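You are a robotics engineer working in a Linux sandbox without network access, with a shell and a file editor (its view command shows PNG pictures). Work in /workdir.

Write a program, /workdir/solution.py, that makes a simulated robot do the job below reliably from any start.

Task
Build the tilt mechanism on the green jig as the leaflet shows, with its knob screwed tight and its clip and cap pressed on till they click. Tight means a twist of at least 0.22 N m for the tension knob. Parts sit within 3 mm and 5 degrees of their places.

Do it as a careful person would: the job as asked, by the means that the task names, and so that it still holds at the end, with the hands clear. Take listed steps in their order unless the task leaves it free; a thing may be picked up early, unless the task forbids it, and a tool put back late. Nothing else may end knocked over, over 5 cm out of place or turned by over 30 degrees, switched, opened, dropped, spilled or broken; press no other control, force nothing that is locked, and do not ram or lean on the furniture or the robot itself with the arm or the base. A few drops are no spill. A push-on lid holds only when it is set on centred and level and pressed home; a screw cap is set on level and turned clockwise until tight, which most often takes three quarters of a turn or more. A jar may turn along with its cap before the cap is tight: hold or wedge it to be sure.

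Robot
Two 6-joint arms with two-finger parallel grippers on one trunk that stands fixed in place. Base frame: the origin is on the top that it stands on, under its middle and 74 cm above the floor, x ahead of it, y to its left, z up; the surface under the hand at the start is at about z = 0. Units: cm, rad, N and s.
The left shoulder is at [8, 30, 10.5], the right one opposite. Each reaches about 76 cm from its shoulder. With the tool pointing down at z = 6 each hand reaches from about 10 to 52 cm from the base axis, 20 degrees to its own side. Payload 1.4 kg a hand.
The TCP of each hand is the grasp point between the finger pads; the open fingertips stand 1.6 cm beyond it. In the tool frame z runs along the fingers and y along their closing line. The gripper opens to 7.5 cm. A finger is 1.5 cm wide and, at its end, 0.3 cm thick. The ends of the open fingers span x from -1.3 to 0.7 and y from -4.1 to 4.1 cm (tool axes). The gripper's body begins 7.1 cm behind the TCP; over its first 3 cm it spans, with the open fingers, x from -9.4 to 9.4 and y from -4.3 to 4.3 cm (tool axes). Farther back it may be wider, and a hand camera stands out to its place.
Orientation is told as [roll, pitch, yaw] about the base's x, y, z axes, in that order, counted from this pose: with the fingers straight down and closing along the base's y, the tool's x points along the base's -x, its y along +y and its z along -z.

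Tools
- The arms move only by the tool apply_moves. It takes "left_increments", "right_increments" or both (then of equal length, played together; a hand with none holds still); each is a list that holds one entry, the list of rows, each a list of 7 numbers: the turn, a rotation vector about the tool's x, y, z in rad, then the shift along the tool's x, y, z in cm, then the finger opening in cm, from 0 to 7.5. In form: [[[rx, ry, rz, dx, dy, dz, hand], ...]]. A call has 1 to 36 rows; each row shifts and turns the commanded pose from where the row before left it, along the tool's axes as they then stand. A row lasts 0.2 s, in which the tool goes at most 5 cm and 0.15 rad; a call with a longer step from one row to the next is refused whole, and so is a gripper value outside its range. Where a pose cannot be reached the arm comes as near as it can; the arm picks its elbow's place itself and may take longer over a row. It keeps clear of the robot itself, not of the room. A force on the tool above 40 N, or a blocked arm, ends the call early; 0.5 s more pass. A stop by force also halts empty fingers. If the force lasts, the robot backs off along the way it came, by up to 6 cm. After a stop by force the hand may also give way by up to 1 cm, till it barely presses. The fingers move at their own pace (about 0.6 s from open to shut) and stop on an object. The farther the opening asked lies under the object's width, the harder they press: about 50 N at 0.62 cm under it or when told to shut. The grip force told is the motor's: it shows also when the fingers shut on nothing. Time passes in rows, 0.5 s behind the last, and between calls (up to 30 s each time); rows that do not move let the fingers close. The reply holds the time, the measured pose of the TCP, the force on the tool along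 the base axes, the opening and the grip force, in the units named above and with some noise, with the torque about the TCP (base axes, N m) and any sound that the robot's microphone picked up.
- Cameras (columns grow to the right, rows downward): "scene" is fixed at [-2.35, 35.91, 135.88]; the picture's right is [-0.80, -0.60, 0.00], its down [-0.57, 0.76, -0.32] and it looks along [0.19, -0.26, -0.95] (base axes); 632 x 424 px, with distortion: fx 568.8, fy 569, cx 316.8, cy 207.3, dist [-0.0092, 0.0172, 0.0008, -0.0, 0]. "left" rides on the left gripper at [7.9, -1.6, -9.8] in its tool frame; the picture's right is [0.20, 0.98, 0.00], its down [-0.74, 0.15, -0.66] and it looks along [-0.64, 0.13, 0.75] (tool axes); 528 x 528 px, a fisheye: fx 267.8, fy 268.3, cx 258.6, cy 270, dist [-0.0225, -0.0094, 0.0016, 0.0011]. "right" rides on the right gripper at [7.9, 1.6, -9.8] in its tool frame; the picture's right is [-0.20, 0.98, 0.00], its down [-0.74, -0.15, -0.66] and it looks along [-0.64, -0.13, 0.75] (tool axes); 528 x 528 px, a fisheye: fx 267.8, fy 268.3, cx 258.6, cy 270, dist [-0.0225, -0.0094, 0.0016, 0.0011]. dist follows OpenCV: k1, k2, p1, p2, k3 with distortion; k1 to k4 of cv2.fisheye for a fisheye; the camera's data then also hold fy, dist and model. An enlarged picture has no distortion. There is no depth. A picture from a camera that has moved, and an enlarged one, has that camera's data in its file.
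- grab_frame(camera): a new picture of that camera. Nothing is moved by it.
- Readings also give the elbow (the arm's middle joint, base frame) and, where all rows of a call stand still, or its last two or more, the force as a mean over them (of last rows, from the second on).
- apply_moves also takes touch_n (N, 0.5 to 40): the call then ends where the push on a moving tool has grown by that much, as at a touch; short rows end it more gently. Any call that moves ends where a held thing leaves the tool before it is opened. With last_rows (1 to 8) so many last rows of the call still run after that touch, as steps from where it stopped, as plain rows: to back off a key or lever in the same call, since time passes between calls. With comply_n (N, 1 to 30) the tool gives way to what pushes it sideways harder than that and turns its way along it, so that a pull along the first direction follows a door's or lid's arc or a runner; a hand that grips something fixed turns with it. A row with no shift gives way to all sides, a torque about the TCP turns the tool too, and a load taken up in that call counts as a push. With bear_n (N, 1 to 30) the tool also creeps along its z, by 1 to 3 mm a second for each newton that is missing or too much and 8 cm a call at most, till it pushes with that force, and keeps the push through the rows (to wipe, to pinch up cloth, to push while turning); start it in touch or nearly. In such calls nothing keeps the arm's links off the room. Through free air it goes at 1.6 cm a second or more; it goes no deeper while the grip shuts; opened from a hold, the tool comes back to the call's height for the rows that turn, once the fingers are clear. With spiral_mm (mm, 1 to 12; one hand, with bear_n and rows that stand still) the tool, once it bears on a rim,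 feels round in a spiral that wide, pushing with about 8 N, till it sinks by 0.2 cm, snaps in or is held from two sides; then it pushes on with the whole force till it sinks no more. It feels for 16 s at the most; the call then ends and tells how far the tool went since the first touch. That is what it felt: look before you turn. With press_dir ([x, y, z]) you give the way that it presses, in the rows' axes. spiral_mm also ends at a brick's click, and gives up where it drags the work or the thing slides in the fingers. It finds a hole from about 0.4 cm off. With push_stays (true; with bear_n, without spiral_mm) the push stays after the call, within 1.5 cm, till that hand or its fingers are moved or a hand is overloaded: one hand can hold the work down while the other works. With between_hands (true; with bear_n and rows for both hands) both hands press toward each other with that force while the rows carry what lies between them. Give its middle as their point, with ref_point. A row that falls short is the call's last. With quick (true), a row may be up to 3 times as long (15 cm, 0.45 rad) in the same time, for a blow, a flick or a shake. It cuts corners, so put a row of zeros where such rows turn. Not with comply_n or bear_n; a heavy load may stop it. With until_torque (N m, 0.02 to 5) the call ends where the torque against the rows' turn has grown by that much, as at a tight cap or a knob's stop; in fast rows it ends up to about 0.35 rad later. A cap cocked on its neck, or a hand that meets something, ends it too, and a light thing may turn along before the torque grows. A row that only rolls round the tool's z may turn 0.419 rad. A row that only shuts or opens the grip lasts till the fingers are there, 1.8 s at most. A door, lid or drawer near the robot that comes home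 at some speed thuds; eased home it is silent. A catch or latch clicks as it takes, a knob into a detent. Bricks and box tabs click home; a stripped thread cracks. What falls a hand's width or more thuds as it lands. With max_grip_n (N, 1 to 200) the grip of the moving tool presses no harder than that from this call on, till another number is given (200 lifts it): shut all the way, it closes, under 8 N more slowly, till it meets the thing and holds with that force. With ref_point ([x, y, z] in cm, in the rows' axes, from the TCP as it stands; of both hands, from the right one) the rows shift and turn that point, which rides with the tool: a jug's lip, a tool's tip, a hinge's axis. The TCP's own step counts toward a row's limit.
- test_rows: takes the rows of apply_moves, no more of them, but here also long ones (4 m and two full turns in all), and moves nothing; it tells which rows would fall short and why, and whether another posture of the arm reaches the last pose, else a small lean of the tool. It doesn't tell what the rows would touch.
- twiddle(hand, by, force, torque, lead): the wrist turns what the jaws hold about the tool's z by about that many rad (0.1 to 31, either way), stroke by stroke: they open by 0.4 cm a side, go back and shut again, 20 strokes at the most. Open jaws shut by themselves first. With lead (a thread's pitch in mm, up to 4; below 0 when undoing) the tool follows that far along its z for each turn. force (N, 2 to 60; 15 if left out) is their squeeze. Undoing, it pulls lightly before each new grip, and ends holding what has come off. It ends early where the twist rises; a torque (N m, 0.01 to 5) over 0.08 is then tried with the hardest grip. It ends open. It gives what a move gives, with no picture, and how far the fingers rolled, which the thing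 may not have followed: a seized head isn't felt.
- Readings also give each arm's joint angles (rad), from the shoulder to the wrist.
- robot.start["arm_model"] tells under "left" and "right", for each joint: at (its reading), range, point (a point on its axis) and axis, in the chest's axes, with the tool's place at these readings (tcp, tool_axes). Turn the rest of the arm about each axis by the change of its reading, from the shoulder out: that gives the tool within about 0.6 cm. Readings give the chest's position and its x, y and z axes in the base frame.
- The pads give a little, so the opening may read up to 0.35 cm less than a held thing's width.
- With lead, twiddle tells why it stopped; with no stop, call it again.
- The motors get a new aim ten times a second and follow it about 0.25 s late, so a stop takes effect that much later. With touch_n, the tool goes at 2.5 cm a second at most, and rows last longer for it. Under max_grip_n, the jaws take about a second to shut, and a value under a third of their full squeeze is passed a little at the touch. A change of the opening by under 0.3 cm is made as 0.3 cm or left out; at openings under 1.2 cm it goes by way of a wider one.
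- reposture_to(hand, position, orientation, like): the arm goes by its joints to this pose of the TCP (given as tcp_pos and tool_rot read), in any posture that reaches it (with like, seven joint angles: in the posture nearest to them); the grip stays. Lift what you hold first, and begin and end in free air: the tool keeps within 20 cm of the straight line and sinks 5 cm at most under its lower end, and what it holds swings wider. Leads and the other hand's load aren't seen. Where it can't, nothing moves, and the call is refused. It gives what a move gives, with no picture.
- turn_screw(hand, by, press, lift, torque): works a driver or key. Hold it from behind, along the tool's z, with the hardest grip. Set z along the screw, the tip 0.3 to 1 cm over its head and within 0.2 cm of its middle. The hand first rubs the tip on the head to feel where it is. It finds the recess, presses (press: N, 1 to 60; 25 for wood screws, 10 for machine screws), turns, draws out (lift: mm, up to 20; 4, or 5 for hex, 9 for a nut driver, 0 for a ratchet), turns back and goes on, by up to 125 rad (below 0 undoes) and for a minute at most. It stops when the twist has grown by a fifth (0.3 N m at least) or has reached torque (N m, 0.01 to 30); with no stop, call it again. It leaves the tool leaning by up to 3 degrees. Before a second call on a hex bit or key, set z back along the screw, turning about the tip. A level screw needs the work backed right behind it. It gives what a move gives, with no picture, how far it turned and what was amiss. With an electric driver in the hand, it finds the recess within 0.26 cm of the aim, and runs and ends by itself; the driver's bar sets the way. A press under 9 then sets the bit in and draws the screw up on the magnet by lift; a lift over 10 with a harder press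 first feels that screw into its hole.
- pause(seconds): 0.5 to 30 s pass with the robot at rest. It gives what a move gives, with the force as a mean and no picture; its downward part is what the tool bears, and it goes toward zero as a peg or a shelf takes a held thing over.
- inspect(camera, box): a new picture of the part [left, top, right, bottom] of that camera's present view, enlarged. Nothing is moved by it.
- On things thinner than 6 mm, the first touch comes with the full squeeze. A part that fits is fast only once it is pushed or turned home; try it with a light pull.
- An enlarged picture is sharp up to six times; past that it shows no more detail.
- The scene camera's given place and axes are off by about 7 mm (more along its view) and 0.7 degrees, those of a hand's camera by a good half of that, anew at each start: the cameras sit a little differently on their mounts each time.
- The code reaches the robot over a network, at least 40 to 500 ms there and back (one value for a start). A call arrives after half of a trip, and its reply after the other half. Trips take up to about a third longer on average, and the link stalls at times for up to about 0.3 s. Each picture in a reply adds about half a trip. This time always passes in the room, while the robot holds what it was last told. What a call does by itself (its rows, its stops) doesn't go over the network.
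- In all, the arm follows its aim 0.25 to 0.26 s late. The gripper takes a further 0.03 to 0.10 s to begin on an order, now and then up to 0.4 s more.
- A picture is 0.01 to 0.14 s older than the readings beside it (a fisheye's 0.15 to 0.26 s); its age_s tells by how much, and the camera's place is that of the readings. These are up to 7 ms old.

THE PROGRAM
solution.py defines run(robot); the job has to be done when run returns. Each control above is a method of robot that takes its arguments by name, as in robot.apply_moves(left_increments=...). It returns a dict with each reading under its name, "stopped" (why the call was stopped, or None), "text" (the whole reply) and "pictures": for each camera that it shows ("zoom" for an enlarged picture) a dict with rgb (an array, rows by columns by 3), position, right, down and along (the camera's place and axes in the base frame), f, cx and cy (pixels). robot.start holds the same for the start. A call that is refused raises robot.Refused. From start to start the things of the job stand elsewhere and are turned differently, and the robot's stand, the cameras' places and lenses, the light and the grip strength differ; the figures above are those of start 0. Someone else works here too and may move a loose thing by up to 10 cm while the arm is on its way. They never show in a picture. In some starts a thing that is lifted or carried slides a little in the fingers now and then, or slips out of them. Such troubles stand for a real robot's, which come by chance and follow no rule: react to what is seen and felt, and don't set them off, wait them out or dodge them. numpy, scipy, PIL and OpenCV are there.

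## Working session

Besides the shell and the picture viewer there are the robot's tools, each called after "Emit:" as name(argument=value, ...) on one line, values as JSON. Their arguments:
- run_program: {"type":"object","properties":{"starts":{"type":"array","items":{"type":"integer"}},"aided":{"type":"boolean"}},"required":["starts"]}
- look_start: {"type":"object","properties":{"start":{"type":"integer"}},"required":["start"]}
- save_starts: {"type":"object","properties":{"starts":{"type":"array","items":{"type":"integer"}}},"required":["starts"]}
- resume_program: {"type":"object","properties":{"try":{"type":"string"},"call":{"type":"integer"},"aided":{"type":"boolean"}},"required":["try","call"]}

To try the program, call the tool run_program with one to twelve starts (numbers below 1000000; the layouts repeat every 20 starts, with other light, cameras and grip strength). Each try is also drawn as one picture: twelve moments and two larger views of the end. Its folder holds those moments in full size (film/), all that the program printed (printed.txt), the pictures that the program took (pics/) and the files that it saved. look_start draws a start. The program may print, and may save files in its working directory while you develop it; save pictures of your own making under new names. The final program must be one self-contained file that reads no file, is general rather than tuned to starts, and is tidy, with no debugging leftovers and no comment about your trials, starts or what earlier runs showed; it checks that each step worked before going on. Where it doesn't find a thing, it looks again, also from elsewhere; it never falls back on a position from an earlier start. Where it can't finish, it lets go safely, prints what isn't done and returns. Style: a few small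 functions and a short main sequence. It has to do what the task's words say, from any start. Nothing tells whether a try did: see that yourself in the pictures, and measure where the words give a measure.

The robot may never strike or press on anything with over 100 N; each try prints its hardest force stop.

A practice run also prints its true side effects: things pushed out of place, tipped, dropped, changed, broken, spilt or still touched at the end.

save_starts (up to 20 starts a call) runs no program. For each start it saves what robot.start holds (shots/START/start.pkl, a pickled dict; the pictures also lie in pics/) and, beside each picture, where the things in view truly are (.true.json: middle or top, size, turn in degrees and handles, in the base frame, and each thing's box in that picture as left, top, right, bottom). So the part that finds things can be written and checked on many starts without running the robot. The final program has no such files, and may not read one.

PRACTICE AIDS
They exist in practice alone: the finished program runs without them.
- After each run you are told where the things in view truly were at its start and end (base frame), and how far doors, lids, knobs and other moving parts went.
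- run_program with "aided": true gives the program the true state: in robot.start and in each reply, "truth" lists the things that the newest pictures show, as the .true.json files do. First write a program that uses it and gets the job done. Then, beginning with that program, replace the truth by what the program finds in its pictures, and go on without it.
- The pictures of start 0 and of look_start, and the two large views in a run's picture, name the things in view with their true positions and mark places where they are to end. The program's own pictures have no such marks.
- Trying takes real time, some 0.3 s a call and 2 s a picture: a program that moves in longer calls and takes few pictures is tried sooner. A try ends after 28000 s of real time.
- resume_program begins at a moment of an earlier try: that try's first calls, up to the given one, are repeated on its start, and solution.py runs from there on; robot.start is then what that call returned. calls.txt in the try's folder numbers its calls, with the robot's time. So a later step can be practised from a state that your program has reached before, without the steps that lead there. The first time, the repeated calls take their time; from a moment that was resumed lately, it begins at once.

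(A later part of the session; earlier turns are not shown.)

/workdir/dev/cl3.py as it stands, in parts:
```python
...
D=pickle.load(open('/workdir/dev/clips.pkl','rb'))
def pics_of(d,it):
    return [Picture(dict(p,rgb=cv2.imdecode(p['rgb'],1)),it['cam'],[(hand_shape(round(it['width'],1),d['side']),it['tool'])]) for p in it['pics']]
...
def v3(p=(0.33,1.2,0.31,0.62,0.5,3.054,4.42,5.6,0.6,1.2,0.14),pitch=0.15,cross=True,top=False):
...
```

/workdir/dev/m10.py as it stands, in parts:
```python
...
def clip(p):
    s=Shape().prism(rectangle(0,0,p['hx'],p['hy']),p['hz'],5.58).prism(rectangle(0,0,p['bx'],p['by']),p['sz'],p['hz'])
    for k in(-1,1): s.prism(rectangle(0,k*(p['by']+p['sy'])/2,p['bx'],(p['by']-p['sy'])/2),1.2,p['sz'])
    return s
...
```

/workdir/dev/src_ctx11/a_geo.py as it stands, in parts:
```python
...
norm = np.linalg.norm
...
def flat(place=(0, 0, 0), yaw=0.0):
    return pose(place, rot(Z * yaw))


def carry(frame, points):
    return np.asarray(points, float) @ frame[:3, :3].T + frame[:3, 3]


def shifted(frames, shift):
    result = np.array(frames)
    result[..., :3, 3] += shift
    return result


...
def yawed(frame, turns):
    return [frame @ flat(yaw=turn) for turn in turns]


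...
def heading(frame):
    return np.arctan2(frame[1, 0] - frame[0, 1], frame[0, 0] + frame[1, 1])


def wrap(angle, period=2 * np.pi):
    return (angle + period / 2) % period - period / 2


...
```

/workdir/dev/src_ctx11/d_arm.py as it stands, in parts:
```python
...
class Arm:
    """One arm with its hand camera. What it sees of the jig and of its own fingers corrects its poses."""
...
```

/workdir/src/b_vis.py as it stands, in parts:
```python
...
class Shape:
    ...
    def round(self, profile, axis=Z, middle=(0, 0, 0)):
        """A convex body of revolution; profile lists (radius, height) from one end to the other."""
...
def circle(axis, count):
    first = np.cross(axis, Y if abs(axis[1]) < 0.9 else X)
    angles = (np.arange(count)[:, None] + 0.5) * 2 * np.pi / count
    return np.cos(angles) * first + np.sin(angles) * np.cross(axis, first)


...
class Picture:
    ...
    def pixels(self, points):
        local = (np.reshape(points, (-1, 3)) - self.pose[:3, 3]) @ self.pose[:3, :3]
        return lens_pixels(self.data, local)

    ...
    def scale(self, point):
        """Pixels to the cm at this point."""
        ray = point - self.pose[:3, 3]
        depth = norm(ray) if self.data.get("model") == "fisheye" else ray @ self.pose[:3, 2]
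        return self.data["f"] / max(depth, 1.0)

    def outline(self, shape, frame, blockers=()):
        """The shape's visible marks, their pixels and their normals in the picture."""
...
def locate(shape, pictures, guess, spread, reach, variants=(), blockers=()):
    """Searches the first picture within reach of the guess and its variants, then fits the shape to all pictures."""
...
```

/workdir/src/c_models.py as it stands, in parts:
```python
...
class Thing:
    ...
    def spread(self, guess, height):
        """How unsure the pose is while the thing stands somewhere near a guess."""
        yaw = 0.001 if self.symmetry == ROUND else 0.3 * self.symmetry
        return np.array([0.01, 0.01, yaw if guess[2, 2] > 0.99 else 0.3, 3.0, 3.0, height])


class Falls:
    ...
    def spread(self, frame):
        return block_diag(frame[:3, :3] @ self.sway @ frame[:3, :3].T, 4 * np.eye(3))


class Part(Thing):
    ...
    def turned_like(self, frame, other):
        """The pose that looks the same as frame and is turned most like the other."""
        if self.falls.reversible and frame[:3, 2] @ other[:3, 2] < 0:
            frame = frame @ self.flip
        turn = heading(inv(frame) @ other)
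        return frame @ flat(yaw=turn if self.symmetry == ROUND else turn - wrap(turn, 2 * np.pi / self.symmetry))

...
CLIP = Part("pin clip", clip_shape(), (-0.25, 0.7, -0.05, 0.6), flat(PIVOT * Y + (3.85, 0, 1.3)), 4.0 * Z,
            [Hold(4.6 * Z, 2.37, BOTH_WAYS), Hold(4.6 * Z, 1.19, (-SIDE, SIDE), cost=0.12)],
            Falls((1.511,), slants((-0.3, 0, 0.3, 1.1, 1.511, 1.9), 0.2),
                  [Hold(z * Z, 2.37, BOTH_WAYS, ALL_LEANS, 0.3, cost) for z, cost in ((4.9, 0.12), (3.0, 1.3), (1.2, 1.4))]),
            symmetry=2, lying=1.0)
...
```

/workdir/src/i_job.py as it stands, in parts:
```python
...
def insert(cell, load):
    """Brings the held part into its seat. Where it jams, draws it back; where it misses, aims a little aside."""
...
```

```bash
cd /workdir/src; cat h_hand.py i_job.py
```

```text
# ---------------------------------------------------------------- handling a part

STIFFNESS = 12.0
PADS = np.array([0.2, 0.0, 1.0])
NOSE = {PIN: 8.25 * X}
FIXED = np.r_[[0.02] * 3, [0.5] * 3]
IN_HAND = np.array([0.01, 0.03, 0.02, 0.15, 0.03, 0.1])
SLID = np.array([0.02, 0.15, 0.04, 0.6, 0.05, 0.6])


def sight(cell, arm, part, guess, reach):
    """Fits a part near its guessed pose in new pictures of the hand camera."""
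    arm.rest()
    pictures = close_ups(arm, part, guess, reach)
    fit = locate(part.shape, pictures, guess, part.spread(guess, arm.height_error), reach, blockers=cell.shapes(part))
    fit.pose = part.turned_like(fit.pose, guess)
    note("sight", part.name, fit.share, fit.count, gap(guess, fit.pose), fit.pose[2, 3])
    show(pictures[-1], (part.shape, fit.pose))
    return fit


def grip_spread(tool, place, spread):
    """The covariance of a held part's pose, from a spread that is told about the pads, in the tool's axes."""
    link = np.kron(np.eye(2), tool[:3, :3])
    link[3:, :3] = np.cross(tool[:3, :3].T, place[:3, 3] - carry(tool, PADS)).T
    return link @ np.diag(spread ** 2) @ link.T


class Load:
    """A part in a hand: its pose in the tool's frame, where it is to go, and the jig's pose as that arm sees it."""

    def __init__(self, part, plan, origin):
        self.part, self.arm, self.hold, self.goal, self.seats = part, plan.arm, plan.hold, plan.goal, plan.seats
        held = inv(self.arm.tool) @ origin @ plan.tilt
        self.held = self.taken = shifted(held, -Y * carry(held, plan.hold.point)[1])
        self.jig, self.origin, self.grasp, self.arm.sounds = np.eye(4), origin @ plan.tilt, inv(held), []

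    @property
    def pose(self):
        return self.arm.tool @ self.held

    @property
    def clicked(self):
        """Whether the part has snapped in, and hasn't popped out again."""
        return "snap" in "".join(self.arm.sounds).split("pop")[-1]

    def tool_at(self, shift):
        """The tool's pose when the part is this far from its goal."""
        return self.jig @ shifted(self.goal, shift) @ inv(self.held)

    def offset(self):
        return gap(self.jig @ self.goal, self.pose)[3:] @ self.jig[:3, :3]

    def left(self):
        """How far the part still has to go along its way."""
        return -self.offset() @ self.part.way

    def astray(self):
        return norm(np.cross(self.offset(), self.part.way))

    def check(self):
        if not 0.8 * self.hold.width - 0.1 < self.arm.width < self.hold.width + 0.4:
            raise Trouble(f"the {self.part.name} isn't between the fingers")

    def refit(self, pictures, others):
        """Finds how the part sits in the fingers; only a clearly better fit shows that it has slid."""
        shape, tool = self.part.shape, self.arm.tool
        taken = tool @ self.taken
        fit = refine(shape, pictures, self.pose, grip_spread(tool, taken, IN_HAND), (0.15, 0.1, 0.06, 0.05), others, taken)
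        angles = (0.05, 0.12, 0.2, 0.3, 0.42, 0.55, 0.7, 0.85)[:8 if self.part.size > 4 else 3]
        swung = [tool @ pivoted(PADS, angle * way) @ self.held for angle in angles for way in (Y, -Y)]
        slid = locate(shape, pictures, self.pose, grip_spread(tool, self.pose, SLID), 0.9, swung, others)
        has_slid = merit(slid) > 1.2 * merit(fit) + 8
        note("   refit", fit.share, fit.count, gap(self.taken, inv(tool) @ fit.pose), "slid", slid.share, slid.count, gap(self.taken, inv(tool) @ slid.pose), "TAKEN" * bool(has_slid))
        self.held = inv(tool) @ (slid if has_slid else fit).pose
        if has_slid:
            self.taken = self.held
        if norm(rotvec(self.grasp @ self.held)) > 0.35:
            raise Trouble(f"the {self.part.name} has swung round in the fingers")


def hover(cell, part, due):
    """Brings a hand over the part; where it has been moved, finds it again and plans anew."""
    for _ in range(6):
        find(cell, [part], lookouts(cell))
        if part not in cell.places:
            raise Impasse(f"the {part.name} is nowhere to be seen")
        expected = cell.places[part]
        plan = plan_carry(cell.arms, part, expected, cell.obstacles(part), due)
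        if plan is None:
            note("NO PLAN", part.name, expected[:3, 3], part.disorder(expected))
            cell.doubt(part)
            continue
        arm = plan.arm
        note("plan", part.name, plan.cost, plan.arm.name, plan.hold.width, plan.play, heading(cell.places[part] @ plan.grasp @ pose(axes=DOWN)), np.arccos(-plan.grasp[2, 2]), plan.goal[:3, 3], rotvec(plan.tilt), 'goal tilt', np.arccos(np.clip(plan.goal[2, 2], -1, 1)), plan.seats)
        arm.fingers(plan.hold.width + plan.play)
        cell.travel(arm, withdrawn(arm, plan.tool_on(expected)))
        arm.rest()
        place = search(cell, arm, part, expected)
        if place is None:
            cell.doubt(part)
            continue
        cell.remember(part, part.turned_like(place, expected))
        note("hover", gap(expected, cell.places[part]))
        moved = norm(gap(expected, cell.places[part]) * [12, 12, 12, 1, 1, 1])
        if moved < 2.5 and part.disorder(place) == part.disorder(expected):
            return plan
    raise Impasse(f"the {part.name} lies where no hand gets at it")


def pick(cell, part, plan):
    """Takes up the part that the hand is over."""
    arm, place = plan.arm, cell.places[part]
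    for back, within in ((2.0, 0.3), (0.0, 0.1)):
        arm.settle(backed(plan.tool_on(place), back), within)
        fit = sight(cell, arm, part, place, 0.6)
        if fit.share < 0.25 or norm(gap(place, fit.pose)[3:]) > 1.0:
            raise Trouble(f"the {part.name} is no longer under the hand")
        place = fit.pose
    arm.settle(plan.tool_on(place), 0.2)
    if norm(arm.error(plan.tool_on(place))[3:]) > 1.0:
        raise Trouble(f"the hand doesn't get down to the {part.name}")
    if arm.force[2] > TOUCH:
        arm.move(np.r_[0, 0, 0, (arm.force[2] - 4) / STIFFNESS * Z])
    load = Load(part, plan, place)
    arm.fingers(0, max_grip_n=plan.hold.force)
    arm.rest()
    note("grip", arm.width, arm.reply[arm.name + "_gripper_force"], arm.force, load.held[:3, 3])
    if arm.width < EMPTY:
        cell.doubt(part)
    load.check()
    cell.load = load
    arm.glide(shifted(arm.tool, lift_off(part, place, cell.obstacles(part))))
    arm.rest()
    load.check()
    del cell.places[part]
    pictures = close_ups(arm, part, load.pose, 0.5)
    load.refit(pictures, cell.shapes())
    show(pictures[-1], (part.shape, load.pose))
    return load


def let_go(cell):
    """Opens the fingers a little and draws them back."""
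    load, cell.load = cell.load, None
    load.arm.fingers(load.hold.width + 0.9, max_grip_n=200)
    cell.places[load.part] = load.goal
    load.arm.glide(withdrawn(load.arm, load.arm.tool))


def set_down(cell, place):
    """Puts the held part down at this place off the jig; where it has swung, the table turns it back."""
    load = cell.load
    hanging = -carry(place @ load.grasp @ load.held, load.part.shape.skin)[:, 2].min()
    load.goal, load.jig = place, np.eye(4)
    if hanging > 0.7 or load.arm.solve(load.tool_at(RAISE * Z))[1] < 0.02:
        load.held = inv(load.grasp)
    cell.travel(load.arm, load.tool_at((RAISE + max(0.0, hanging)) * Z))
    load.arm.glide(load.tool_at(0.8 * Z))
    load.arm.settle(load.tool_at(0.1 * Z), 0.2, pace=0.4)
    let_go(cell)
    if place[2, 2] < 0.99 and place[2, 3] < 3:
        cell.places[load.part] = load.part.laid(place)


def observe(cell, load, point):
    """Finds the jig and the held part in new pictures."""
    arm, part = load.arm, load.part
    arm.rest()
    load.check()
    pictures = [arm.look(), arm.look(point, 4.0)]
    others = [(shape, load.jig @ place) for shape, place in cell.shapes(JIG)]
    seen = refine(JIG.shape, pictures, load.jig, FIXED, (0.4, 0.25, 0.15, 0.1, 0.06, 0.05), others + [(part.shape, load.pose)])
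    load.jig = seen.pose
    note("   jig", seen.share, seen.count, gap(np.eye(4), load.jig))
    load.refit(pictures if part.size > 4 else pictures[::-1], [(shape, load.jig @ place) for shape, place in cell.shapes()])
    load.pictures = pictures


def align(cell, load, shift):
    """Brings the held part near its goal plus shift, by sight."""
    for _ in range(4):
        observe(cell, load, carry(load.jig @ shifted(load.goal, shift), NOSE.get(load.part, 0 * X)))
        miss = gap(load.arm.tool, load.tool_at(shift))
        note("align", "miss", miss, judge(load.part, load.pose, load.jig))
        if norm(miss * [8, 8, 8, 1, 1, 1]) < 0.3:
            break
        load.arm.settle(load.tool_at(shift), 0.15, pace=0.7)
    show(load.pictures[1], (JIG.shape, load.jig), (load.part.shape, load.pose)); show(load.pictures[0], (JIG.shape, load.jig), (load.part.shape, load.pose)); del load.pictures


def rub(arm, way, angle, reach):
    """Moves the hand to and fro across the way that it pushes."""
    across = rot(way * angle) @ circle(way, 1)[0]
    arm.play([shifted(arm.aim, reach * np.sin(row * np.pi / 4) * across) for row in range(1, 9)])


def slide_in(load, aside, until):
    """Steers the part to its mouth and feeds it on till it is that far from its seat, with a few rubs where it catches."""
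    arm, way = load.arm, load.part.way
    ahead, lag = arm.error(shifted(arm.tool, way))[3:], 0.4 + 0.45 * norm(way[:2])
    hanging, rubs = min(0.0, gap(arm.reading, arm.aim)[3:] @ ahead), 0
    for _ in range(70):
        load.check()
        left, behind = load.left(), gap(arm.reading, arm.aim)[3:] @ ahead - hanging
        note("   push", left, "lag", behind, "off", gap(load.jig @ load.goal, load.pose), arm.force, arm.width)
        patience = 1 if left < until + 0.3 else 2 if left > load.part.mouth - 0.4 else 6
        if left < until + 0.1 or (behind > lag and rubs >= patience) or load.astray() > 1.3:
            break
        if behind > lag:
            rub(arm, ahead / norm(ahead), 1.57 * rubs + 0.5 * (rubs // 2), 0.3 + 0.04 * rubs)
            rubs += 1
        elif left > load.part.mouth + 0.1:
            arm.move(np.r_[0, 0, 0, 0.2 * ahead] + 0.6 * arm.error(load.tool_at(aside - left * way)), 0.3)
        else:
            arm.move(np.r_[0, 0, 0, ahead * min(0.5, lag + 0.15 - behind)], 0.3)
    return left < until + 0.5


def press(load, most, far):
    """Pushes the part's way till it clicks, the tool has gone that far, trails its command by most or slides aside."""
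    arm, way = load.arm, load.part.way
    start, ahead = arm.tool, arm.error(shifted(arm.tool, way))[3:]
    for _ in range(30):
        behind, gone = gap(arm.reading, arm.aim)[3:] @ ahead, gap(start, arm.tool)[3:]
        note("   press", gone @ way, far, "lag", behind, "off", gap(start, arm.tool), arm.force, arm.width)
        aside = gone - way * (gone @ way)
        if behind > most or gone @ way > far or norm(aside) > 0.9 or load.clicked:
            break
        if not arm.move(arm.error(shifted(arm.tool, 0.3 * way - 0.6 * aside * (norm(aside) > 0.25))), 0.3):
            break


# ---------------------------------------------------------------- the steps of the job

TIGHT = 0.55
PROUD = {CLIP: 1.5, KNOB: 0.6, CAP: 0.3}
PUSH = {PIN: 1.2, CLIP: 2.3, CAP: 1.3}
PECKS = 0.16 * np.array(sorted(itertools.product(range(-3, 4), range(-2, 3)), key=lambda at: np.hypot(0.8 * at[0], at[1]))[:17])


def peck_offsets(load):
    """Offsets at which to try the part, first along the line of sight, which the camera judges least well."""
    way = load.part.way
    if load.part is CLIP:
        return list(np.outer((0, 0, -1, 1, -2, 2, -3, 3, 0), 0.14 * X))
    across = np.cross(way, carry(load.pose, NOSE.get(load.part, 0 * X)) - (load.arm.tool @ load.arm.mount())[:3, 3])
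    return list(PECKS @ [np.cross(across, way), across] / norm(across))


def feed(cell, load, aside):
    """Aims the held part at its seat and feeds it in; tells whether it has gone in."""
    arm, part = load.arm, load.part
    proud = PROUD.get(part, 0.0)
    arm.glide(load.tool_at(part.before(0.9) + aside), 1.0)
    align(cell, load, part.before(0.7) + aside)
    for station in (part.mouth - 1.0, 3.3) if part is HOUSING else ():
        slide_in(load, aside, station)
        observe(cell, load, carry(load.pose, -5.7 * X))
        if load.left() > station + 0.6:
            return False
        arm.settle(load.tool_at(load.offset()), 0.08, np.array([1, 1, 0]))
    if not slide_in(load, aside, proud):
        return False
    press(load, PUSH.get(part, 0.5), load.left() + 0.5)
    arm.glide(arm.tool)
    observe(cell, load, carry(load.jig, load.goal[:3, 3]))
    note("FED", part.name, load.left(), load.clicked, gap(load.jig @ load.goal, load.pose), judge(part))
    show(load.pictures[1], (JIG.shape, load.jig), (load.part.shape, load.pose)); del load.pictures
    deep = load.left() < min(proud, 0.6) + (0.3 if part is CAP else 0.6)
    return load.clicked or (deep and load.astray() < (1.6 if part is CLIP else 0.9))


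def insert(cell, load):
    """Brings the held part into its seat. Where it jams, draws it back; where it misses, aims a little aside."""
    arm, part = load.arm, load.part
    cell.travel(arm, load.tool_at(part.before(1.3)))
    offsets = peck_offsets(load)
    for _ in range(len(offsets)):
        note("PECK", part.name, offsets[0])
        if feed(cell, load, offsets[0]):
            return
        if part is CLIP or load.left() > part.mouth - 0.6:
            offsets.pop(0)
        arm.glide(shifted(arm.tool, (load.left() - part.mouth - 1.3) * part.way), 0.7)
    raise Trouble(f"the {part.name} doesn't go into its seat")


def circling(cell, load, tool):
    """The tool's pose turned clockwise about the stud, in steps of 0.07 rad, as far as the arm can take it."""
    axis = load.jig @ pose(STUD)
    tools = np.array([axis @ flat(yaw=-0.07 * step) @ inv(axis) @ tool for step in range(40)])
    good = (load.arm.reach(tools)[1] > 0.12) & (clearance(tools, hand_shapes(load.arm, 6.0), cell.obstacles(KNOB)) > 0.5)
    return tools[:np.argmin(np.r_[good, False])]


def nearest(stroke, tool):
    return np.argmin(norm(gap(stroke, tool)[:, :3], axis=1))


def tighten(arm, stroke):
    """Turns on in small steps along the stroke while the twist is high; tells whether the knob got tight."""
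    for count, tool in enumerate(stroke[nearest(stroke, arm.tool) + 1:]):
        arm.trace(tool[None])
        arm.rest()
        note("   twist", arm.torque, gap(arm.reading, arm.aim), arm.width)
        if arm.torque[2] > TIGHT or (count > 1 and arm.torque[2] < TIGHT / 3):
            break
    return arm.torque[2] > TIGHT


def screw(cell, load):
    """Turns the knob down the stud, stroke by stroke, until it is tight."""
    arm = load.arm
    grips = [load.jig @ hand_pose(STUD + 11.6 * Z, yaw, 0.45) @ pose(-TIPS) for yaw in np.arange(-0.6, 2.4, 0.1)]
    stroke = max((circling(cell, load, tool) for tool in grips), key=len)
    note("stroke", len(stroke), len(stroke) and heading(stroke[0] @ pose(axes=DOWN)))
    if len(stroke) < 6:
        raise Trouble("the hand can't turn the tension knob")
    first = circling(cell, load, shifted(arm.tool, -0.4 * Z))
    if len(first) > 2:
        arm.trace(first[2::2], until_torque=0.35)
    for _ in range(int(60 / 0.07 / len(stroke))):
        arm.glide(arm.tool)
        arm.fingers(6.0)
        arm.trace(shifted(stroke, 0.3 * Z)[nearest(stroke, arm.tool)::-2])
        arm.fingers(0)
        free = arm.trace(stroke[2::2], until_torque=0.35)
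        note("turned", free, arm.torque, gap(arm.reading, arm.aim), arm.width)
        load.check()
        if not free and tighten(arm, stroke):
            return
    raise Trouble("the tension knob doesn't get tight")


def thumb(cell, load):
    """Pushes a part that has been let go on into its seat, with the shut fingertips."""
    arm, part, way = load.arm, load.part, load.part.way
    back = carry(load.goal, (-2.1, 0, -0.3) if part is PIN else part.shape.skin[:, 2].max() * Z)
    yaw = heading(load.goal @ load.grasp @ pose(axes=DOWN))
    tools = np.array([load.jig @ hand_pose(back, yaw, lean) @ pose(-TIPS) for lean in np.arange(0.05, 0.6, 0.05)])
    leaning = 0.1 * np.arange(len(tools)) * (-1 if part is PIN else 1)
    tool = tools[np.argmin(strain(arm, tools, -way, 0.0, cell.obstacles(part)) + leaning)]
    arm.fingers(0)
    if part is PIN:
        cell.travel(arm, withdrawn(arm, shifted(tool, -2.5 * way)))
    arm.glide(shifted(tool, -2.5 * way))
    arm.settle(shifted(tool, -1.3 * way), 0.1)
    press(load, PUSH[part] + 0.5, 2.5)
    note("THUMB", part.name, load.clicked, gap(tool, arm.tool), judge(part))
    arm.glide(shifted(arm.tool, -2.0 * way))
    arm.glide(withdrawn(arm, arm.tool))


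def confirm(cell, load):
    """Checks that the part that has been let go is home: a push fit by its click, a loose part by sight."""
    part = load.part
    if part in (CLIP, CAP):
        for _ in range(2):
            if not load.clicked:
                thumb(cell, load)
        if not load.clicked:
            raise Trouble(f"the {part.name} doesn't click")
    elif part is not KNOB:
        if part is PIN:
            thumb(cell, load)
        seat = load.jig @ load.goal
        fit = sight(cell, load.arm, part, seat, 0.6)
        note("CONFIRM", part.name, fit.share, gap(seat, fit.pose), judge(part))
        if fit.share < 0.65 * LEAST_SHARE[part] or norm(gap(seat, fit.pose)[3:]) > 0.8:
            raise Trouble(f"the {part.name} hasn't stayed in its seat")


def fetch(cell, part):
    """Takes the part in a grip that serves for fitting it, by way of the table if need be; None if it lies in its seat."""
    for _ in range(5):
        plan = hover(cell, part, True)
        if part not in (PIN, *PROUD) and part.sits(cell.places[part]):
            note("SITS", part.name, judge(part))
            cell.places[part] = part.seat
            return None
        load = pick(cell, part, plan)
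        practice_drop(load)
        if load.seats:
            return load
        set_down(cell, load.goal)
        if not part.disorder(load.goal):
            cell.fallen.discard(part)
    raise Trouble(f"the {part.name} can't be brought into a good grip")


def build_in(cell, part):
    """Fetches the part and fits it, unless it is found lying in its seat."""
    load = fetch(cell, part)
    if load:
        checkpoint(part.name + " held", cell)
        insert(cell, load)
        if part is KNOB:
            screw(cell, load)
        load.arm.glide(load.arm.tool)
        let_go(cell)
        confirm(cell, load)


def put_aside(cell, part):
    load = pick(cell, part, hover(cell, part, False))
    set_down(cell, load.goal)


def in_the_way(cell, part):
    """The later parts that lie where this one will reach out over the table."""
    later = [other for other in PARTS[PARTS.index(part) + 1:] if other in cell.places]
    return [other for other in later
            if part.shape.distance(carry(inv(part.seat) @ cell.places[other], other.shape.skin)).min() < 1.2]


def refuge(cell, load):
    """Where to put the held part back: where it came from, but the clip on the table, as its slot in the rest is narrow."""
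    if load.part is not CLIP or CLIP.disorder(load.origin):
        return load.origin
    spots = np.array([spot @ flat(yaw=yaw) for spot in free_spots(CLIP, 0, cell.obstacles()) for yaw in ALL_YAWS[::3]])
    return spots[np.argmin(strain(load.arm, spots @ load.grasp, RAISE * Z, load.hold.width + 1.0, cell.obstacles()))]


def free_hands(cell):
    """After a mishap, puts back what is still held and lifts the open hands off the work."""
    load = cell.load
    if load and load.arm.width > EMPTY:
        inside = load.astray() < 3 and load.left() < load.part.mouth + 1
        load.arm.glide(shifted(load.arm.tool, (load.left() - load.part.mouth - 1.5) * load.part.way if inside else Z), 0.7)
        set_down(cell, refuge(cell, load))
    cell.load = None
    for arm in cell.arms:
        if arm.grip == 0:
            arm.fingers(arm.width + 1.0, max_grip_n=200)
        if arm.tool[2, 3] < 15:
            arm.glide(withdrawn(arm, arm.tool))


def persist(cell, step, part):
    """Does a step with a part; after a mishap, finds the part and tries anew."""
    mishaps = 0
    while True:
        try:
            if mishaps:
                cell.fallen.add(part)
                free_hands(cell)
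            else:
                take_stock(cell, part)
            return step(cell, part)
        except Trouble as trouble:
            note("TROUBLE", trouble)
            mishaps += 4 if isinstance(trouble, Impasse) else 1
            if mishaps >= 9:
                raise
            print(f"Trying again: {trouble}.")


def prepare(cell):
    """Finds the jig, calibrates both arms on it, and finds the parts."""
    survey(cell)
    for arm in cell.arms:
        study_fingers(arm)
    for arm in cell.arms:
        study_jig(cell, arm)
        note('flaws', arm.flaws / FLAW_SPREAD)
    find(cell, SEARCH_ORDER, lookouts(cell))


def stand_clear(robot, cell):
    """Puts down what is still held and takes both hands away from the work, as far as that goes."""
    for step in (free_hands, free_hands, *(functools.partial(Cell.park, arm=arm) for arm in cell.arms)):
        try:
            step(cell)
        except (Trouble, robot.Refused) as trouble:
            print(f"While clearing the hands: {trouble}.")


def work(robot, cell, todo):
    try:
        if JIG not in cell.places: prepare(cell)
        while todo:
            checkpoint(todo[0].name, cell)
            for other in in_the_way(cell, todo[0]):
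                persist(cell, put_aside, other)
            persist(cell, build_in, todo[0])
            todo.pop(0)
    except (Trouble, robot.Refused) as trouble:
        print(f"Stopped: {trouble}. Not fitted: {', '.join(part.name for part in todo)}.")
    stand_clear(robot, cell)
```

```bash
cd /workdir/dev; cat cl.py; cat cl4.py cl5.py; cat /workdir/src/f_plan.py | head -130
```

```text
"""collect clip pictures with truth"""
import sys,glob,pickle,re,os; sys.path.insert(0,'/workdir')
import solution; from solution import *
solution.note=lambda *a: None
class Rb: pass
out=[]
for d in sorted(glob.glob('/workdir/runs/03[0-24]_start*')):
    notes=open(d+'/notes.txt').read()
    m=re.search(r'(\d+) CHECKPOINT pin clip\n',notes); h=re.search(r'(\d+) CHECKPOINT pin clip held',notes)
    if not m or not h: continue
    a,b=int(m[1]),int(h[1]); run=os.path.basename(d)
    del solution._LOG[:]
    cell,=restore(Rb(),run,b); start,L=pickle.load(open(d+'/calls.pkl','rb'))
    arm=cell.load.arm; jig=judge.jig; truth=None; items=[]
    for i in range(a,len(L)):
        n,k,r=L[i]
        if r.get('stopped')=='practice': break
        for t in r.get('truth') or []:
            if t['name']=='pin clip': truth=t
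        if arm.name+'_tcp_pos' in r: arm.read(r)
        if n=='inspect' and k['camera']==arm.name:
            pics=[r['pictures']['zoom']]
            if L[i-1][0]=='grab_frame': pics.append(L[i-1][2]['pictures'][arm.name])
            items.append(dict(call=i+1,held=i+1>=b,pics=pics,tool=arm.tool,cam=arm.tool@arm.mount(),width=arm.width,true=np.array(truth['centre'])-jig,yaw=truth['yaw'],tilt=truth['tilt']))
            if sum(x['held'] for x in items)>=3: break
    out.append(dict(run=run,side=arm.side,items=items,held=cell.load.held,taken=cell.load.taken,origin=cell.load.origin,width=cell.load.hold.width,places={k.name:v for k,v in cell.places.items()}))
    print(run,arm.name,cell.load.hold.width,[(x['call'],x['held'],x['yaw'],len(x['pics'])) for x in items])
pickle.dump(out,open('/workdir/dev/clips.pkl','wb'))
import sys; sys.path.insert(0,'/workdir/dev')
from cl3 import *
shape=v3(); ims=[]
for d,it,pics in CASES:
    if len(pics)==2 or d['width']<2: continue
    P=it['tool']@d['held']; row=[]
    e0=wrap(heading(P)-np.radians(it['yaw']+90),np.pi)
    for off in (-4,0,4):
        T=pivoted(carry(P,4.6*Z),(np.radians(off)-e0)*Z)@P
        f=refine(shape,pics,T,grip_spread(it['tool'],T,np.array([0.05,0.05,0.2,0.15,0.1,0.1])),(0.15,0.1,0.06,0.05,0.05,0.05),(),T)
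        row+=[np.degrees(wrap(heading(f.pose)-np.radians(it['yaw']+90),np.pi)),f.share]
    print(d['run'],d['side'],np.round(row,2),np.degrees(np.sqrt(f.covariance[2,2])).round(2),'tilt',it['tilt'],np.degrees(f.pose[:2,2]).round(1),'held yaw vs pads',np.degrees(np.arcsin((inv(it['tool'])@f.pose)[1,0])).round(1))
import sys; sys.path.insert(0,'/workdir/dev')
from cl3 import *
for name,shape in (('v3',v3()),('v3 nocross',v3(cross=False)),('v3 .1',v3(pitch=0.1))):
    for sz in (0.02,0.06):
        report(f'{name} {sz}',run(shape,np.array([0.01,0.03,sz,0.15,0.03,0.1])))
# ---------------------------------------------------------------- planning

RAISE = 2.5
CRAMPED, HOPELESS = 7, 40
DETOURS = np.array([(0, 0, 0), (-0.11, 0, 0), (-0.22, 0, 0), (-0.33, 0, 0), (-0.44, 0, 0), (0, -0.35, 0.35), (-0.22, -0.35, 0.35),
                    (0.15, -0.6, 0.35), (0.25, -0.9, 0.45)])


def backed(tools, by=6.5):
    """These tool poses drawn back along the fingers."""
    return tools @ pose(-by * Z)


def hand_shapes(arm, width):
    return [(hand_shape(round(min(width, 7.5), 1), arm.side), np.eye(4)), (camera_shape(arm.side), np.eye(4))]


def clearance(tools, movers, obstacles):
    """For each tool pose, the least distance of the shapes that ride with the tool from the obstacles' edges."""
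    result = np.empty(len(tools))
    for index, tool in enumerate(tools):
        near = carry(inv(tool), obstacles.skin[norm(obstacles.skin - tool[:3, 3], axis=1) < 22])
        result[index] = min(shape.distance(carry(inv(place), near)).min(initial=9.0) for shape, place in movers)
    return result


def intrusion(tools, movers, obstacles):
    """For each tool pose, how far the hand's corners dig into the obstacles or the table; its body keeps a margin."""
    corners = np.vstack([hull for shape, _ in movers for hull in shape.hulls])
    placed = corners @ np.swapaxes(tools[:, :3, :3], 1, 2) + tools[:, None, :3, 3]
    return np.maximum(0, np.where(corners[:, 2] < -2, 0.6, 0) - obstacles.distance(placed)).max(axis=1, initial=0)


def strain(arm, tools, lift, width, obstacles):
    """How awkward these tool poses are, also shifted by lift and drawn back; infinite where they can't be taken."""
    movers, cost = hand_shapes(arm, width), np.full(len(tools), np.inf)
    lean = np.arccos(np.clip(-tools[:, 2, 2], -1, 1))
    good = np.flatnonzero(lean < 1.2)
    good = good[intrusion(tools[good], movers, obstacles) < 0.3]
    if len(good):
        joints, slack = arm.reach(tools[good])
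        good, joints, slack = good[slack > 0.05], joints[slack > 0.05], slack[slack > 0.05]
    if len(good):
        tools, lean = tools[good], lean[good]
        stations = np.array([tools, shifted(tools, lift), backed(tools, 3.0), backed(tools)])
        slacks = arm.reach(stations[1:], np.array([joints] * 3))[1]
        slack = np.minimum(slack, slacks[:2].min(axis=0))
        room = np.min([clearance(poses, movers, obstacles) for poses in stations], axis=0)
        cost[good] = (np.where(slack > 0.05, 10 * np.maximum(0, 0.2 - np.clip(slacks[2], -0.1, slack)), np.inf)
                      + 0.15 * joints[:, 5] ** 2 + lean / 2 + 4 * np.maximum(0, lean - 0.5)
                      + 1.5 * np.maximum(0, 1.0 - room) + 40 * np.maximum(0, 0.1 - room)
                      + 40 * intrusion(tools, movers, obstacles))
    return cost


def withdrawn(arm, tool):
    """The tool's pose drawn back along the fingers, less far where the arm's reach ends."""
    tools = np.array([backed(tool, by) for by in (6.5, 5.0, 4.0, 3.0)])
    return tools[np.argmax(np.r_[arm.reach(tools[:-1])[1] > 0.04, True])]


class Plan:
    """Which arm takes a part and how, where it brings it, the open fingers' play, and how the part tips as they close."""

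    def __init__(self, cost=np.inf, arm=None, hold=None, grasp=None, goal=None):
        self.cost, self.arm, self.hold, self.grasp, self.goal = cost, arm, hold, grasp, goal
        self.play, self.tilt, self.seats = 2.0, np.eye(4), False

    def tool_on(self, place):
        return place @ self.tilt @ self.grasp


def lift_off(part, place, obstacles):
    """The step that gets the part out of its seat, or up and clear of what it lies among."""
    if part.has_entered(place):
        return (part.misfit(place)[1] - part.mouth - 1.3) * part.way
    lifts = np.outer(np.arange(RAISE, 13), Z)
    room = clearance([shifted(place, lift) for lift in lifts], [(part.shape, np.eye(4))], obstacles)
    return lifts[np.argmax(room > 0.4) if part.disorder(place) == 2 else 0]


def survey_grasps(ways, place, lift, play, obstacles):
    """For each arm and hold, the strain of each grasp on a part at this place; ways tells which grasps to try."""
    tables = {}
    for (arm, hold), wanted in ways.items():
        wanted = np.broadcast_to(wanted, hold.grasps.shape[:2])
        tables[arm, hold] = np.full(wanted.shape, np.inf)
        tables[arm, hold][wanted] = strain(arm, place @ hold.grasps[wanted], lift, hold.width + play, obstacles) + hold.cost / 2
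    return tables


def best_plan(part, taking, leaving, goal):
    """The easiest grasp that serves both for taking the part and for leaving it at goal."""
    best = Plan()
    for (arm, hold), costs in taking.items():
        for turn in range(part.symmetry):
            total = costs + np.roll(leaving[arm, hold], -turn * ROUND // part.symmetry, axis=0)
            index = np.unravel_index(np.argmin(total), total.shape)
            if total[index] < best.cost:
                best = Plan(total[index], arm, hold, hold.grasps[index], goal @ flat(yaw=2 * np.pi * turn / part.symmetry))
    return best


def free_spots(part, angle, obstacles):
    """Poses on the table before and beside the jig, tipped by this angle, where the part has room around it."""
    yaws = np.arange(8) * np.pi / 4 if angle else np.arange(-2, 3) * np.pi / 4 + heading(part.seat) if part.symmetry == 1 else [0]
    tipped = part.tipped(angle)
    tipped = shifted(tipped, carry(tipped, part.middle) * (-1, -1, 0)) if angle else tipped
    spots = np.array([flat((x, y, 0), yaw) @ tipped for x in np.arange(-22, 3, 4) for y in np.arange(-24, 25, 4) for yaw in yaws])
    room = clearance(spots, [(part.shape, np.eye(4))], Shape().add(obstacles, np.eye(4)).add(LEVER.shape, LEVER.seat))
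    return spots[np.argsort(-np.minimum(room, 5) + norm(spots[:, :3, 3] + 12 * X, axis=1) / 50)[:min(32, (room > 2).sum())]]


def release_angles(part, start):
    """How the part may be tipped when it is put down on the way: it stands up from a small tilt by itself."""
    if part.disorder(start) == 0:
        return () if part.lying else (0,)
    if part.lying or len(part.falls.rests) == 1:
        return part.falls.rests
    return (0, 0.4, SIDE, 1.7) if part.symmetry > 2 else (0, 0.4, -0.4, SIDE, -SIDE)


def plan_from(arms, part, holds, play, start, obstacles, due):
    """The easiest way to bring the part from start to its seat if it is due, or else to a spot from which that is easy."""
    ways = {(arm, hold): hold.allowed for arm in arms for hold in holds}
    taking = survey_grasps(ways, start, lift_off(part, start, obstacles), play, obstacles)
    seating = survey_grasps(ways, part.seat, part.before(1.3), 0.8, obstacles)
    seating = {(arm, hold): costs + 25 * hold.cost ** 2 for (arm, hold), costs in seating.items()}
    best = best_plan(part, taking, seating, part.seat) if due else Plan()
    best.cost, best.seats = best.cost + 7 * part.disorder(start) * (not part.has_entered(start)), True
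```

```bash
cd /workdir/dev; cat > cl6.py <<'EOF'
import sys; sys.path.insert(0,'/workdir/dev')
from cl3 import *
from multiprocessing import Pool
solution.note=lambda *a: None
MODELS={'old':CLIP.shape,'v3':v3(),'v3n':v3(cross=False),'v3p':v3(pitch=0.1)}
def chain(args):
    k,name,off=args
    d=D[k]; shape=MODELS[name]
    items=[x for x in d['items'] if not x['held']][-3:]
    it=items[0]
    true=flat((it['true'][0],it['true'][1],1.0),np.radians(it['yaw']+90))
    guess=shifted(true@flat(yaw=np.radians(off)),[0.3,-0.3,0])
    res=[]
    known=[]
    for n,it in enumerate(items):
        pics=pics_of(d,it)
        if n==0:
            fit=locate(shape,pics,guess,CLIP.spread(guess,Arm.height_error),2.5,yawed(guess,np.arange(1,12)*np.pi/12),known)
        else:
            fit=locate(shape,pics,guess,CLIP.spread(guess,Arm.height_error),0.6,blockers=known)
        guess=CLIP.turned_like(fit.pose,guess)
        res+=[np.degrees(wrap(heading(guess)-np.radians(it['yaw']+90),np.pi)),fit.share,norm((carry(guess,2.8*Z)-it['true'])[:2])]
    return [d['side'],d['width']]+res
if __name__=='__main__':
    for name in sys.argv[1:]:
        with Pool(8) as p: r=np.array(p.map(chain,[(k,name,4) for k in range(len(D))]))
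        print(name)
        for side,w in ((1,2.37),(-1,2.37),(1,1.19)):
            m=r[(r[:,0]==side)&(r[:,1]==w)]
            print(' ',side,w,len(m),' | '.join(f'{m[:,2+3*n].mean():5.2f}±{m[:,2+3*n].std():.2f} max {np.abs(m[:,2+3*n]).max():.1f} sh {m[:,3+3*n].mean():.2f} min {m[:,3+3*n].min():.2f} pos {m[:,4+3*n].max():.2f}' for n in range(3)))
EOF
nproc; time python3 cl6.py old v3 v3n v3p
```

```text
2
old
  1 2.37 9  2.30±2.59 max 9.3 sh 0.62 min 0.55 pos 0.57 |  2.80±2.43 max 8.5 sh 0.64 min 0.56 pos 0.53 |  2.91±2.56 max 9.4 sh 0.64 min 0.55 pos 0.42
  -1 2.37 20 -1.06±0.82 max 2.7 sh 0.63 min 0.44 pos 0.37 | -2.12±1.32 max 4.8 sh 0.62 min 0.44 pos 0.49 | -2.12±1.18 max 4.8 sh 0.62 min 0.50 pos 0.51
  1 1.19 4  0.87±0.28 max 1.2 sh 0.70 min 0.62 pos 0.63 |  0.71±0.97 max 2.3 sh 0.66 min 0.61 pos 0.72 |  0.74±1.11 max 2.6 sh 0.66 min 0.61 pos 0.69
v3
  1 2.37 9  1.81±1.97 max 6.9 sh 0.63 min 0.54 pos 1.10 |  2.04±1.80 max 5.9 sh 0.67 min 0.55 pos 0.34 |  1.65±1.58 max 4.4 sh 0.69 min 0.58 pos 0.41
  -1 2.37 20 -0.36±0.72 max 2.3 sh 0.67 min 0.44 pos 0.96 | -0.58±0.84 max 2.5 sh 0.67 min 0.47 pos 0.93 | -0.90±0.99 max 3.2 sh 0.65 min 0.49 pos 0.92
  1 1.19 4  1.32±0.35 max 1.8 sh 0.75 min 0.72 pos 0.65 |  0.31±0.80 max 1.2 sh 0.73 min 0.65 pos 1.30 |  0.11±0.67 max 0.9 sh 0.75 min 0.69 pos 1.36
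v3n
  1 2.37 9  1.87±2.00 max 7.3 sh 0.62 min 0.53 pos 0.63 |  1.29±1.63 max 5.7 sh 0.65 min 0.57 pos 0.34 |  0.78±1.07 max 3.0 sh 0.66 min 0.57 pos 0.29
  -1 2.37 20 -0.58±0.89 max 3.5 sh 0.68 min 0.47 pos 0.36 | -0.33±0.58 max 1.4 sh 0.67 min 0.62 pos 0.47 | -0.32±0.77 max 1.6 sh 0.64 min 0.55 pos 0.50
  1 1.19 4  1.32±0.35 max 1.8 sh 0.75 min 0.72 pos 0.65 |  0.31±0.80 max 1.2 sh 0.73 min 0.65 pos 1.30 |  0.11±0.67 max 0.9 sh 0.75 min 0.69 pos 1.36
v3p
  1 2.37 9  2.54±2.30 max 7.2 sh 0.59 min 0.51 pos 1.64 |  2.08±1.77 max 5.1 sh 0.61 min 0.47 pos 1.77 |  1.54±1.49 max 3.9 sh 0.63 min 0.45 pos 1.56
  -1 2.37 20 -0.68±1.82 max 7.8 sh 0.63 min 0.46 pos 0.37 | -1.18±1.04 max 3.5 sh 0.67 min 0.53 pos 0.47 | -1.19±1.08 max 3.6 sh 0.65 min 0.54 pos 0.50
  1 1.19 4  1.26±0.35 max 1.7 sh 0.76 min 0.73 pos 0.67 |  0.25±0.80 max 1.1 sh 0.76 min 0.73 pos 1.29 |  0.08±0.71 max 0.9 sh 0.76 min 0.69 pos 1.39
real	0m49.128s
user	1m29.289s
sys	0m3.916s
```

```bash
cd /workdir/dev; cat > cl7.py <<'EOF'
import sys; sys.path.insert(0,'/workdir/dev')
from cl6 import *
def draw(pic,shape,frame,size=420,half=3.6):
    rgb=pic.data['rgb']; c=pic.pixels(carry(frame,2.8*Z))[0]; s=pic.scale(frame[:3,3]); k=size/(2*half*s)
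    M=np.array([[k,0,size/2-k*c[0]],[0,k,size/2-k*c[1]]])
    im=cv2.warpAffine(rgb,M,(size,size),flags=cv2.INTER_CUBIC)
    im=np.clip(im.astype(float)*min(2.5,200/np.percentile(im,90)),0,255).astype(np.uint8)
    _,px,_=pic.outline(shape,frame)
    for p in px: cv2.circle(im,tuple(np.round(16*(M@np.r_[p,1])).astype(int)),16,(0,255,0),-1,cv2.LINE_AA,4)
    return im
def chain2(k,shape,off=4):
    d=D[k]; items=[x for x in d['items'] if not x['held']][-3:]; it=items[0]
    true=flat((it['true'][0],it['true'][1],1.0),np.radians(it['yaw']+90))
    guess=shifted(true@flat(yaw=np.radians(off)),[0.3,-0.3,0]); ims=[]
    for n,it in enumerate(items):
        pics=pics_of(d,it)
        if n==0: fit=locate(shape,pics,guess,CLIP.spread(guess,Arm.height_error),2.5,yawed(guess,np.arange(1,12)*np.pi/12),[])
        else: fit=locate(shape,pics,guess,CLIP.spread(guess,Arm.height_error),0.6,blockers=[])
        guess=CLIP.turned_like(fit.pose,guess)
        e=np.degrees(wrap(heading(guess)-np.radians(it['yaw']+90),np.pi))
        print(d['run'],d['side'],d['width'],n,round(e,1),round(fit.share,2),np.round(carry(guess,2.8*Z)-it['true'],2))
        ims.append(draw(pics[0],shape,guess))
    return np.hstack(ims)
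if __name__=='__main__':
    shape=MODELS[sys.argv[1]]
    ks=[int(a) for a in sys.argv[2:]]
    if not ks:
        for k,d in enumerate(D): print(k,d['run'],d['side'],d['width'])
    else: cv2.imwrite('/workdir/pics/a.png',np.vstack([chain2(k,shape) for k in ks])[...,::-1])
EOF
python3 cl7.py v3n | awk '{printf "%s %s %s %s; ", $1,$2,$3,$4}'
```

```text
0 030_start160 -1 2.37; 1 030_start161 1 2.37; 2 030_start162 1 2.37; 3 030_start172 1 1.19; 4 030_start173 -1 2.37; 5 030_start174 -1 2.37; 6 030_start175 -1 2.37; 7 030_start177 -1 2.37; 8 031_start163 1 2.37; 9 031_start164 -1 2.37; 10 031_start165 1 2.37; 11 031_start166 -1 2.37; 12 031_start167 -1 2.37; 13 031_start168 1 2.37; 14 031_start169 1 2.37; 15 031_start170 -1 2.37; 16 031_start171 1 1.19; 17 031_start176 1 2.37; 18 031_start178 -1 2.37; 19 031_start179 -1 2.37; 20 032_start187 -1 2.37; 21 032_start190 -1 2.37; 22 032_start193 -1 2.37; 23 034_start191 1 1.19; 24 034_start192 1 1.19; 25 034_start194 -1 2.37; 26 034_start195 -1 2.37; 27 034_start196 1 2.37; 28 034_start197 -1 2.37; 29 034_start198 -1 2.37; 30 034_start199 -1 2.37; 31 034_start200 -1 2.37; 32 034_start205 1 2.37; 
```

```bash
cd /workdir/dev; python3 cl7.py v3n 3 16 1
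```

```text
030_start172 1 1.19 0 0.9 0.78 [ 0.13 -0.64 -0.  ]
030_start172 1 1.19 1 -0.5 0.75 [-0.01 -0.48  0.18]
030_start172 1 1.19 2 -0.5 0.7 [-0.02 -0.46  0.23]
031_start171 1 1.19 0 1.8 0.75 [ 0.01 -0.15 -0.07]
031_start171 1 1.19 1 1.2 0.65 [ 0.09 -0.29 -0.31]
031_start171 1 1.19 2 0.9 0.69 [-0.06 -0.34 -0.32]
030_start161 1 2.37 0 7.3 0.63 [ 0.19 -0.17  0.52]
030_start161 1 2.37 1 5.7 0.69 [ 0.1  -0.12  0.6 ]
030_start161 1 2.37 2 3.0 0.75 [ 0.08 -0.15  0.6 ]
```

View /workdir/pics/a.png

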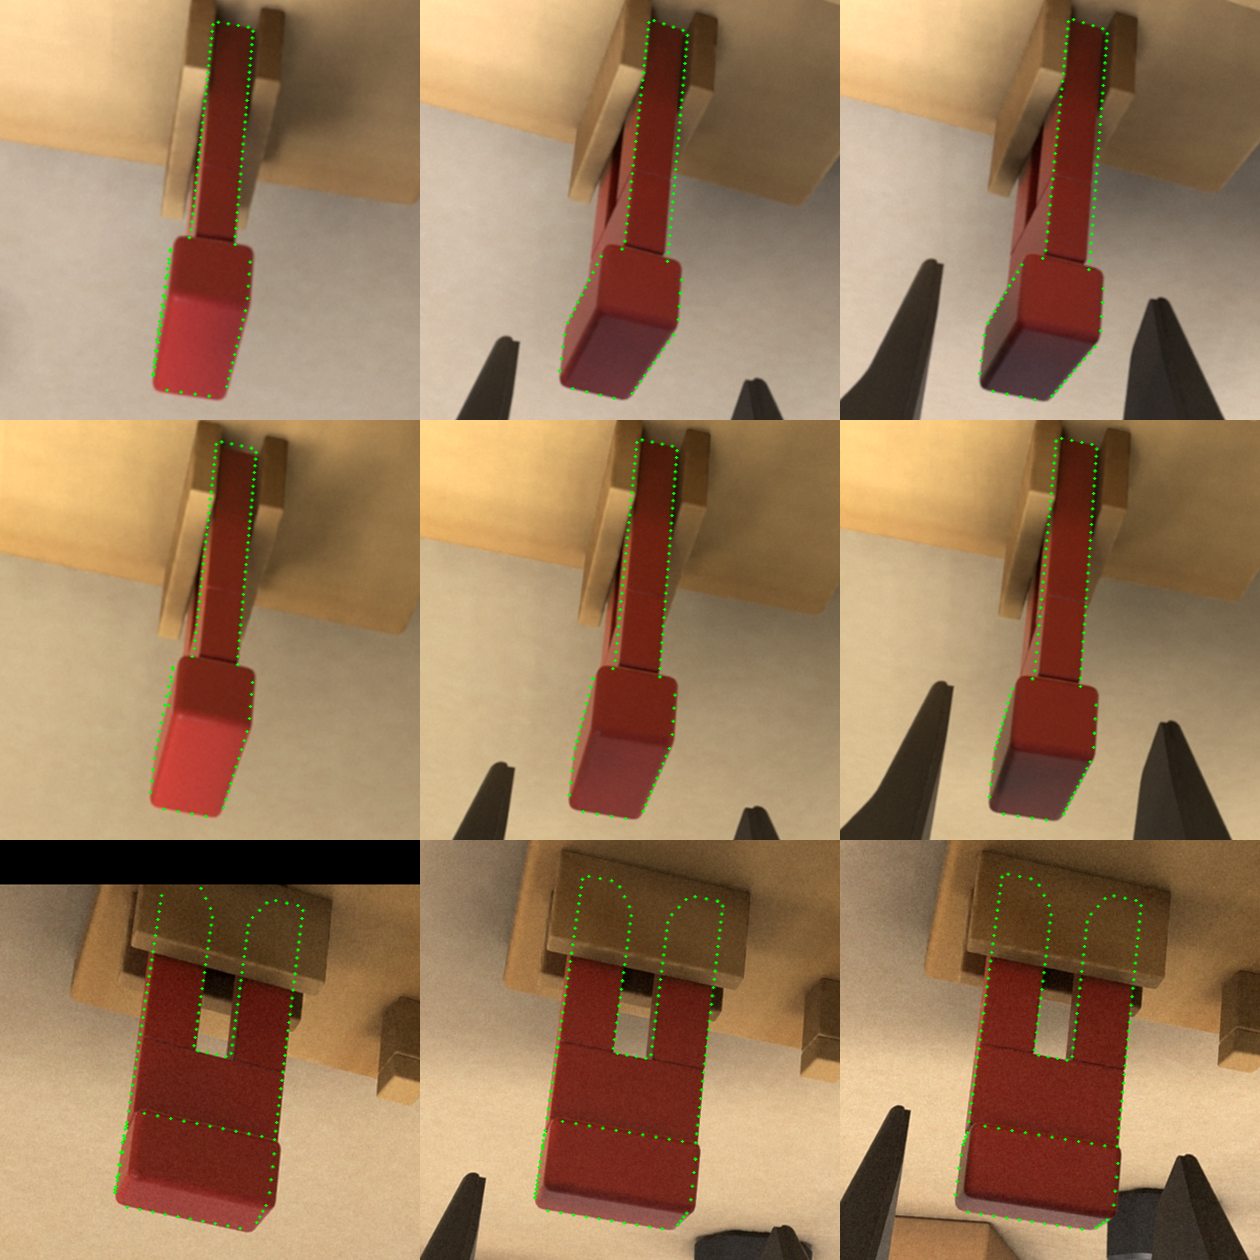

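```bash
cd /workdir/dev; python3 cl7.py v3n 23 24 8; grep -n "height_error" /workdir/src/d_arm.py
```

```text
034_start191 1 1.19 0 1.1 0.76 [ 0.15 -0.52  0.11]
034_start191 1 1.19 1 -0.5 0.72 [-0.04 -0.43  0.31]
034_start191 1 1.19 2 -0.6 0.76 [ 0.03 -0.31  0.42]
034_start192 1 1.19 0 1.4 0.72 [ 0.05 -0.58  0.08]
034_start192 1 1.19 1 1.0 0.79 [ 0.32 -1.26 -0.22]
034_start192 1 1.19 2 0.7 0.83 [ 0.38 -1.3  -0.13]
031_start163 1 2.37 0 0.8 0.69 [-0.05  0.06 -0.24]
031_start163 1 2.37 1 0.7 0.69 [-0.02  0.01 -0.39]
031_start163 1 2.37 2 0.7 0.73 [-0.09 -0.03 -0.41]
65:    height_error = 0.4
```

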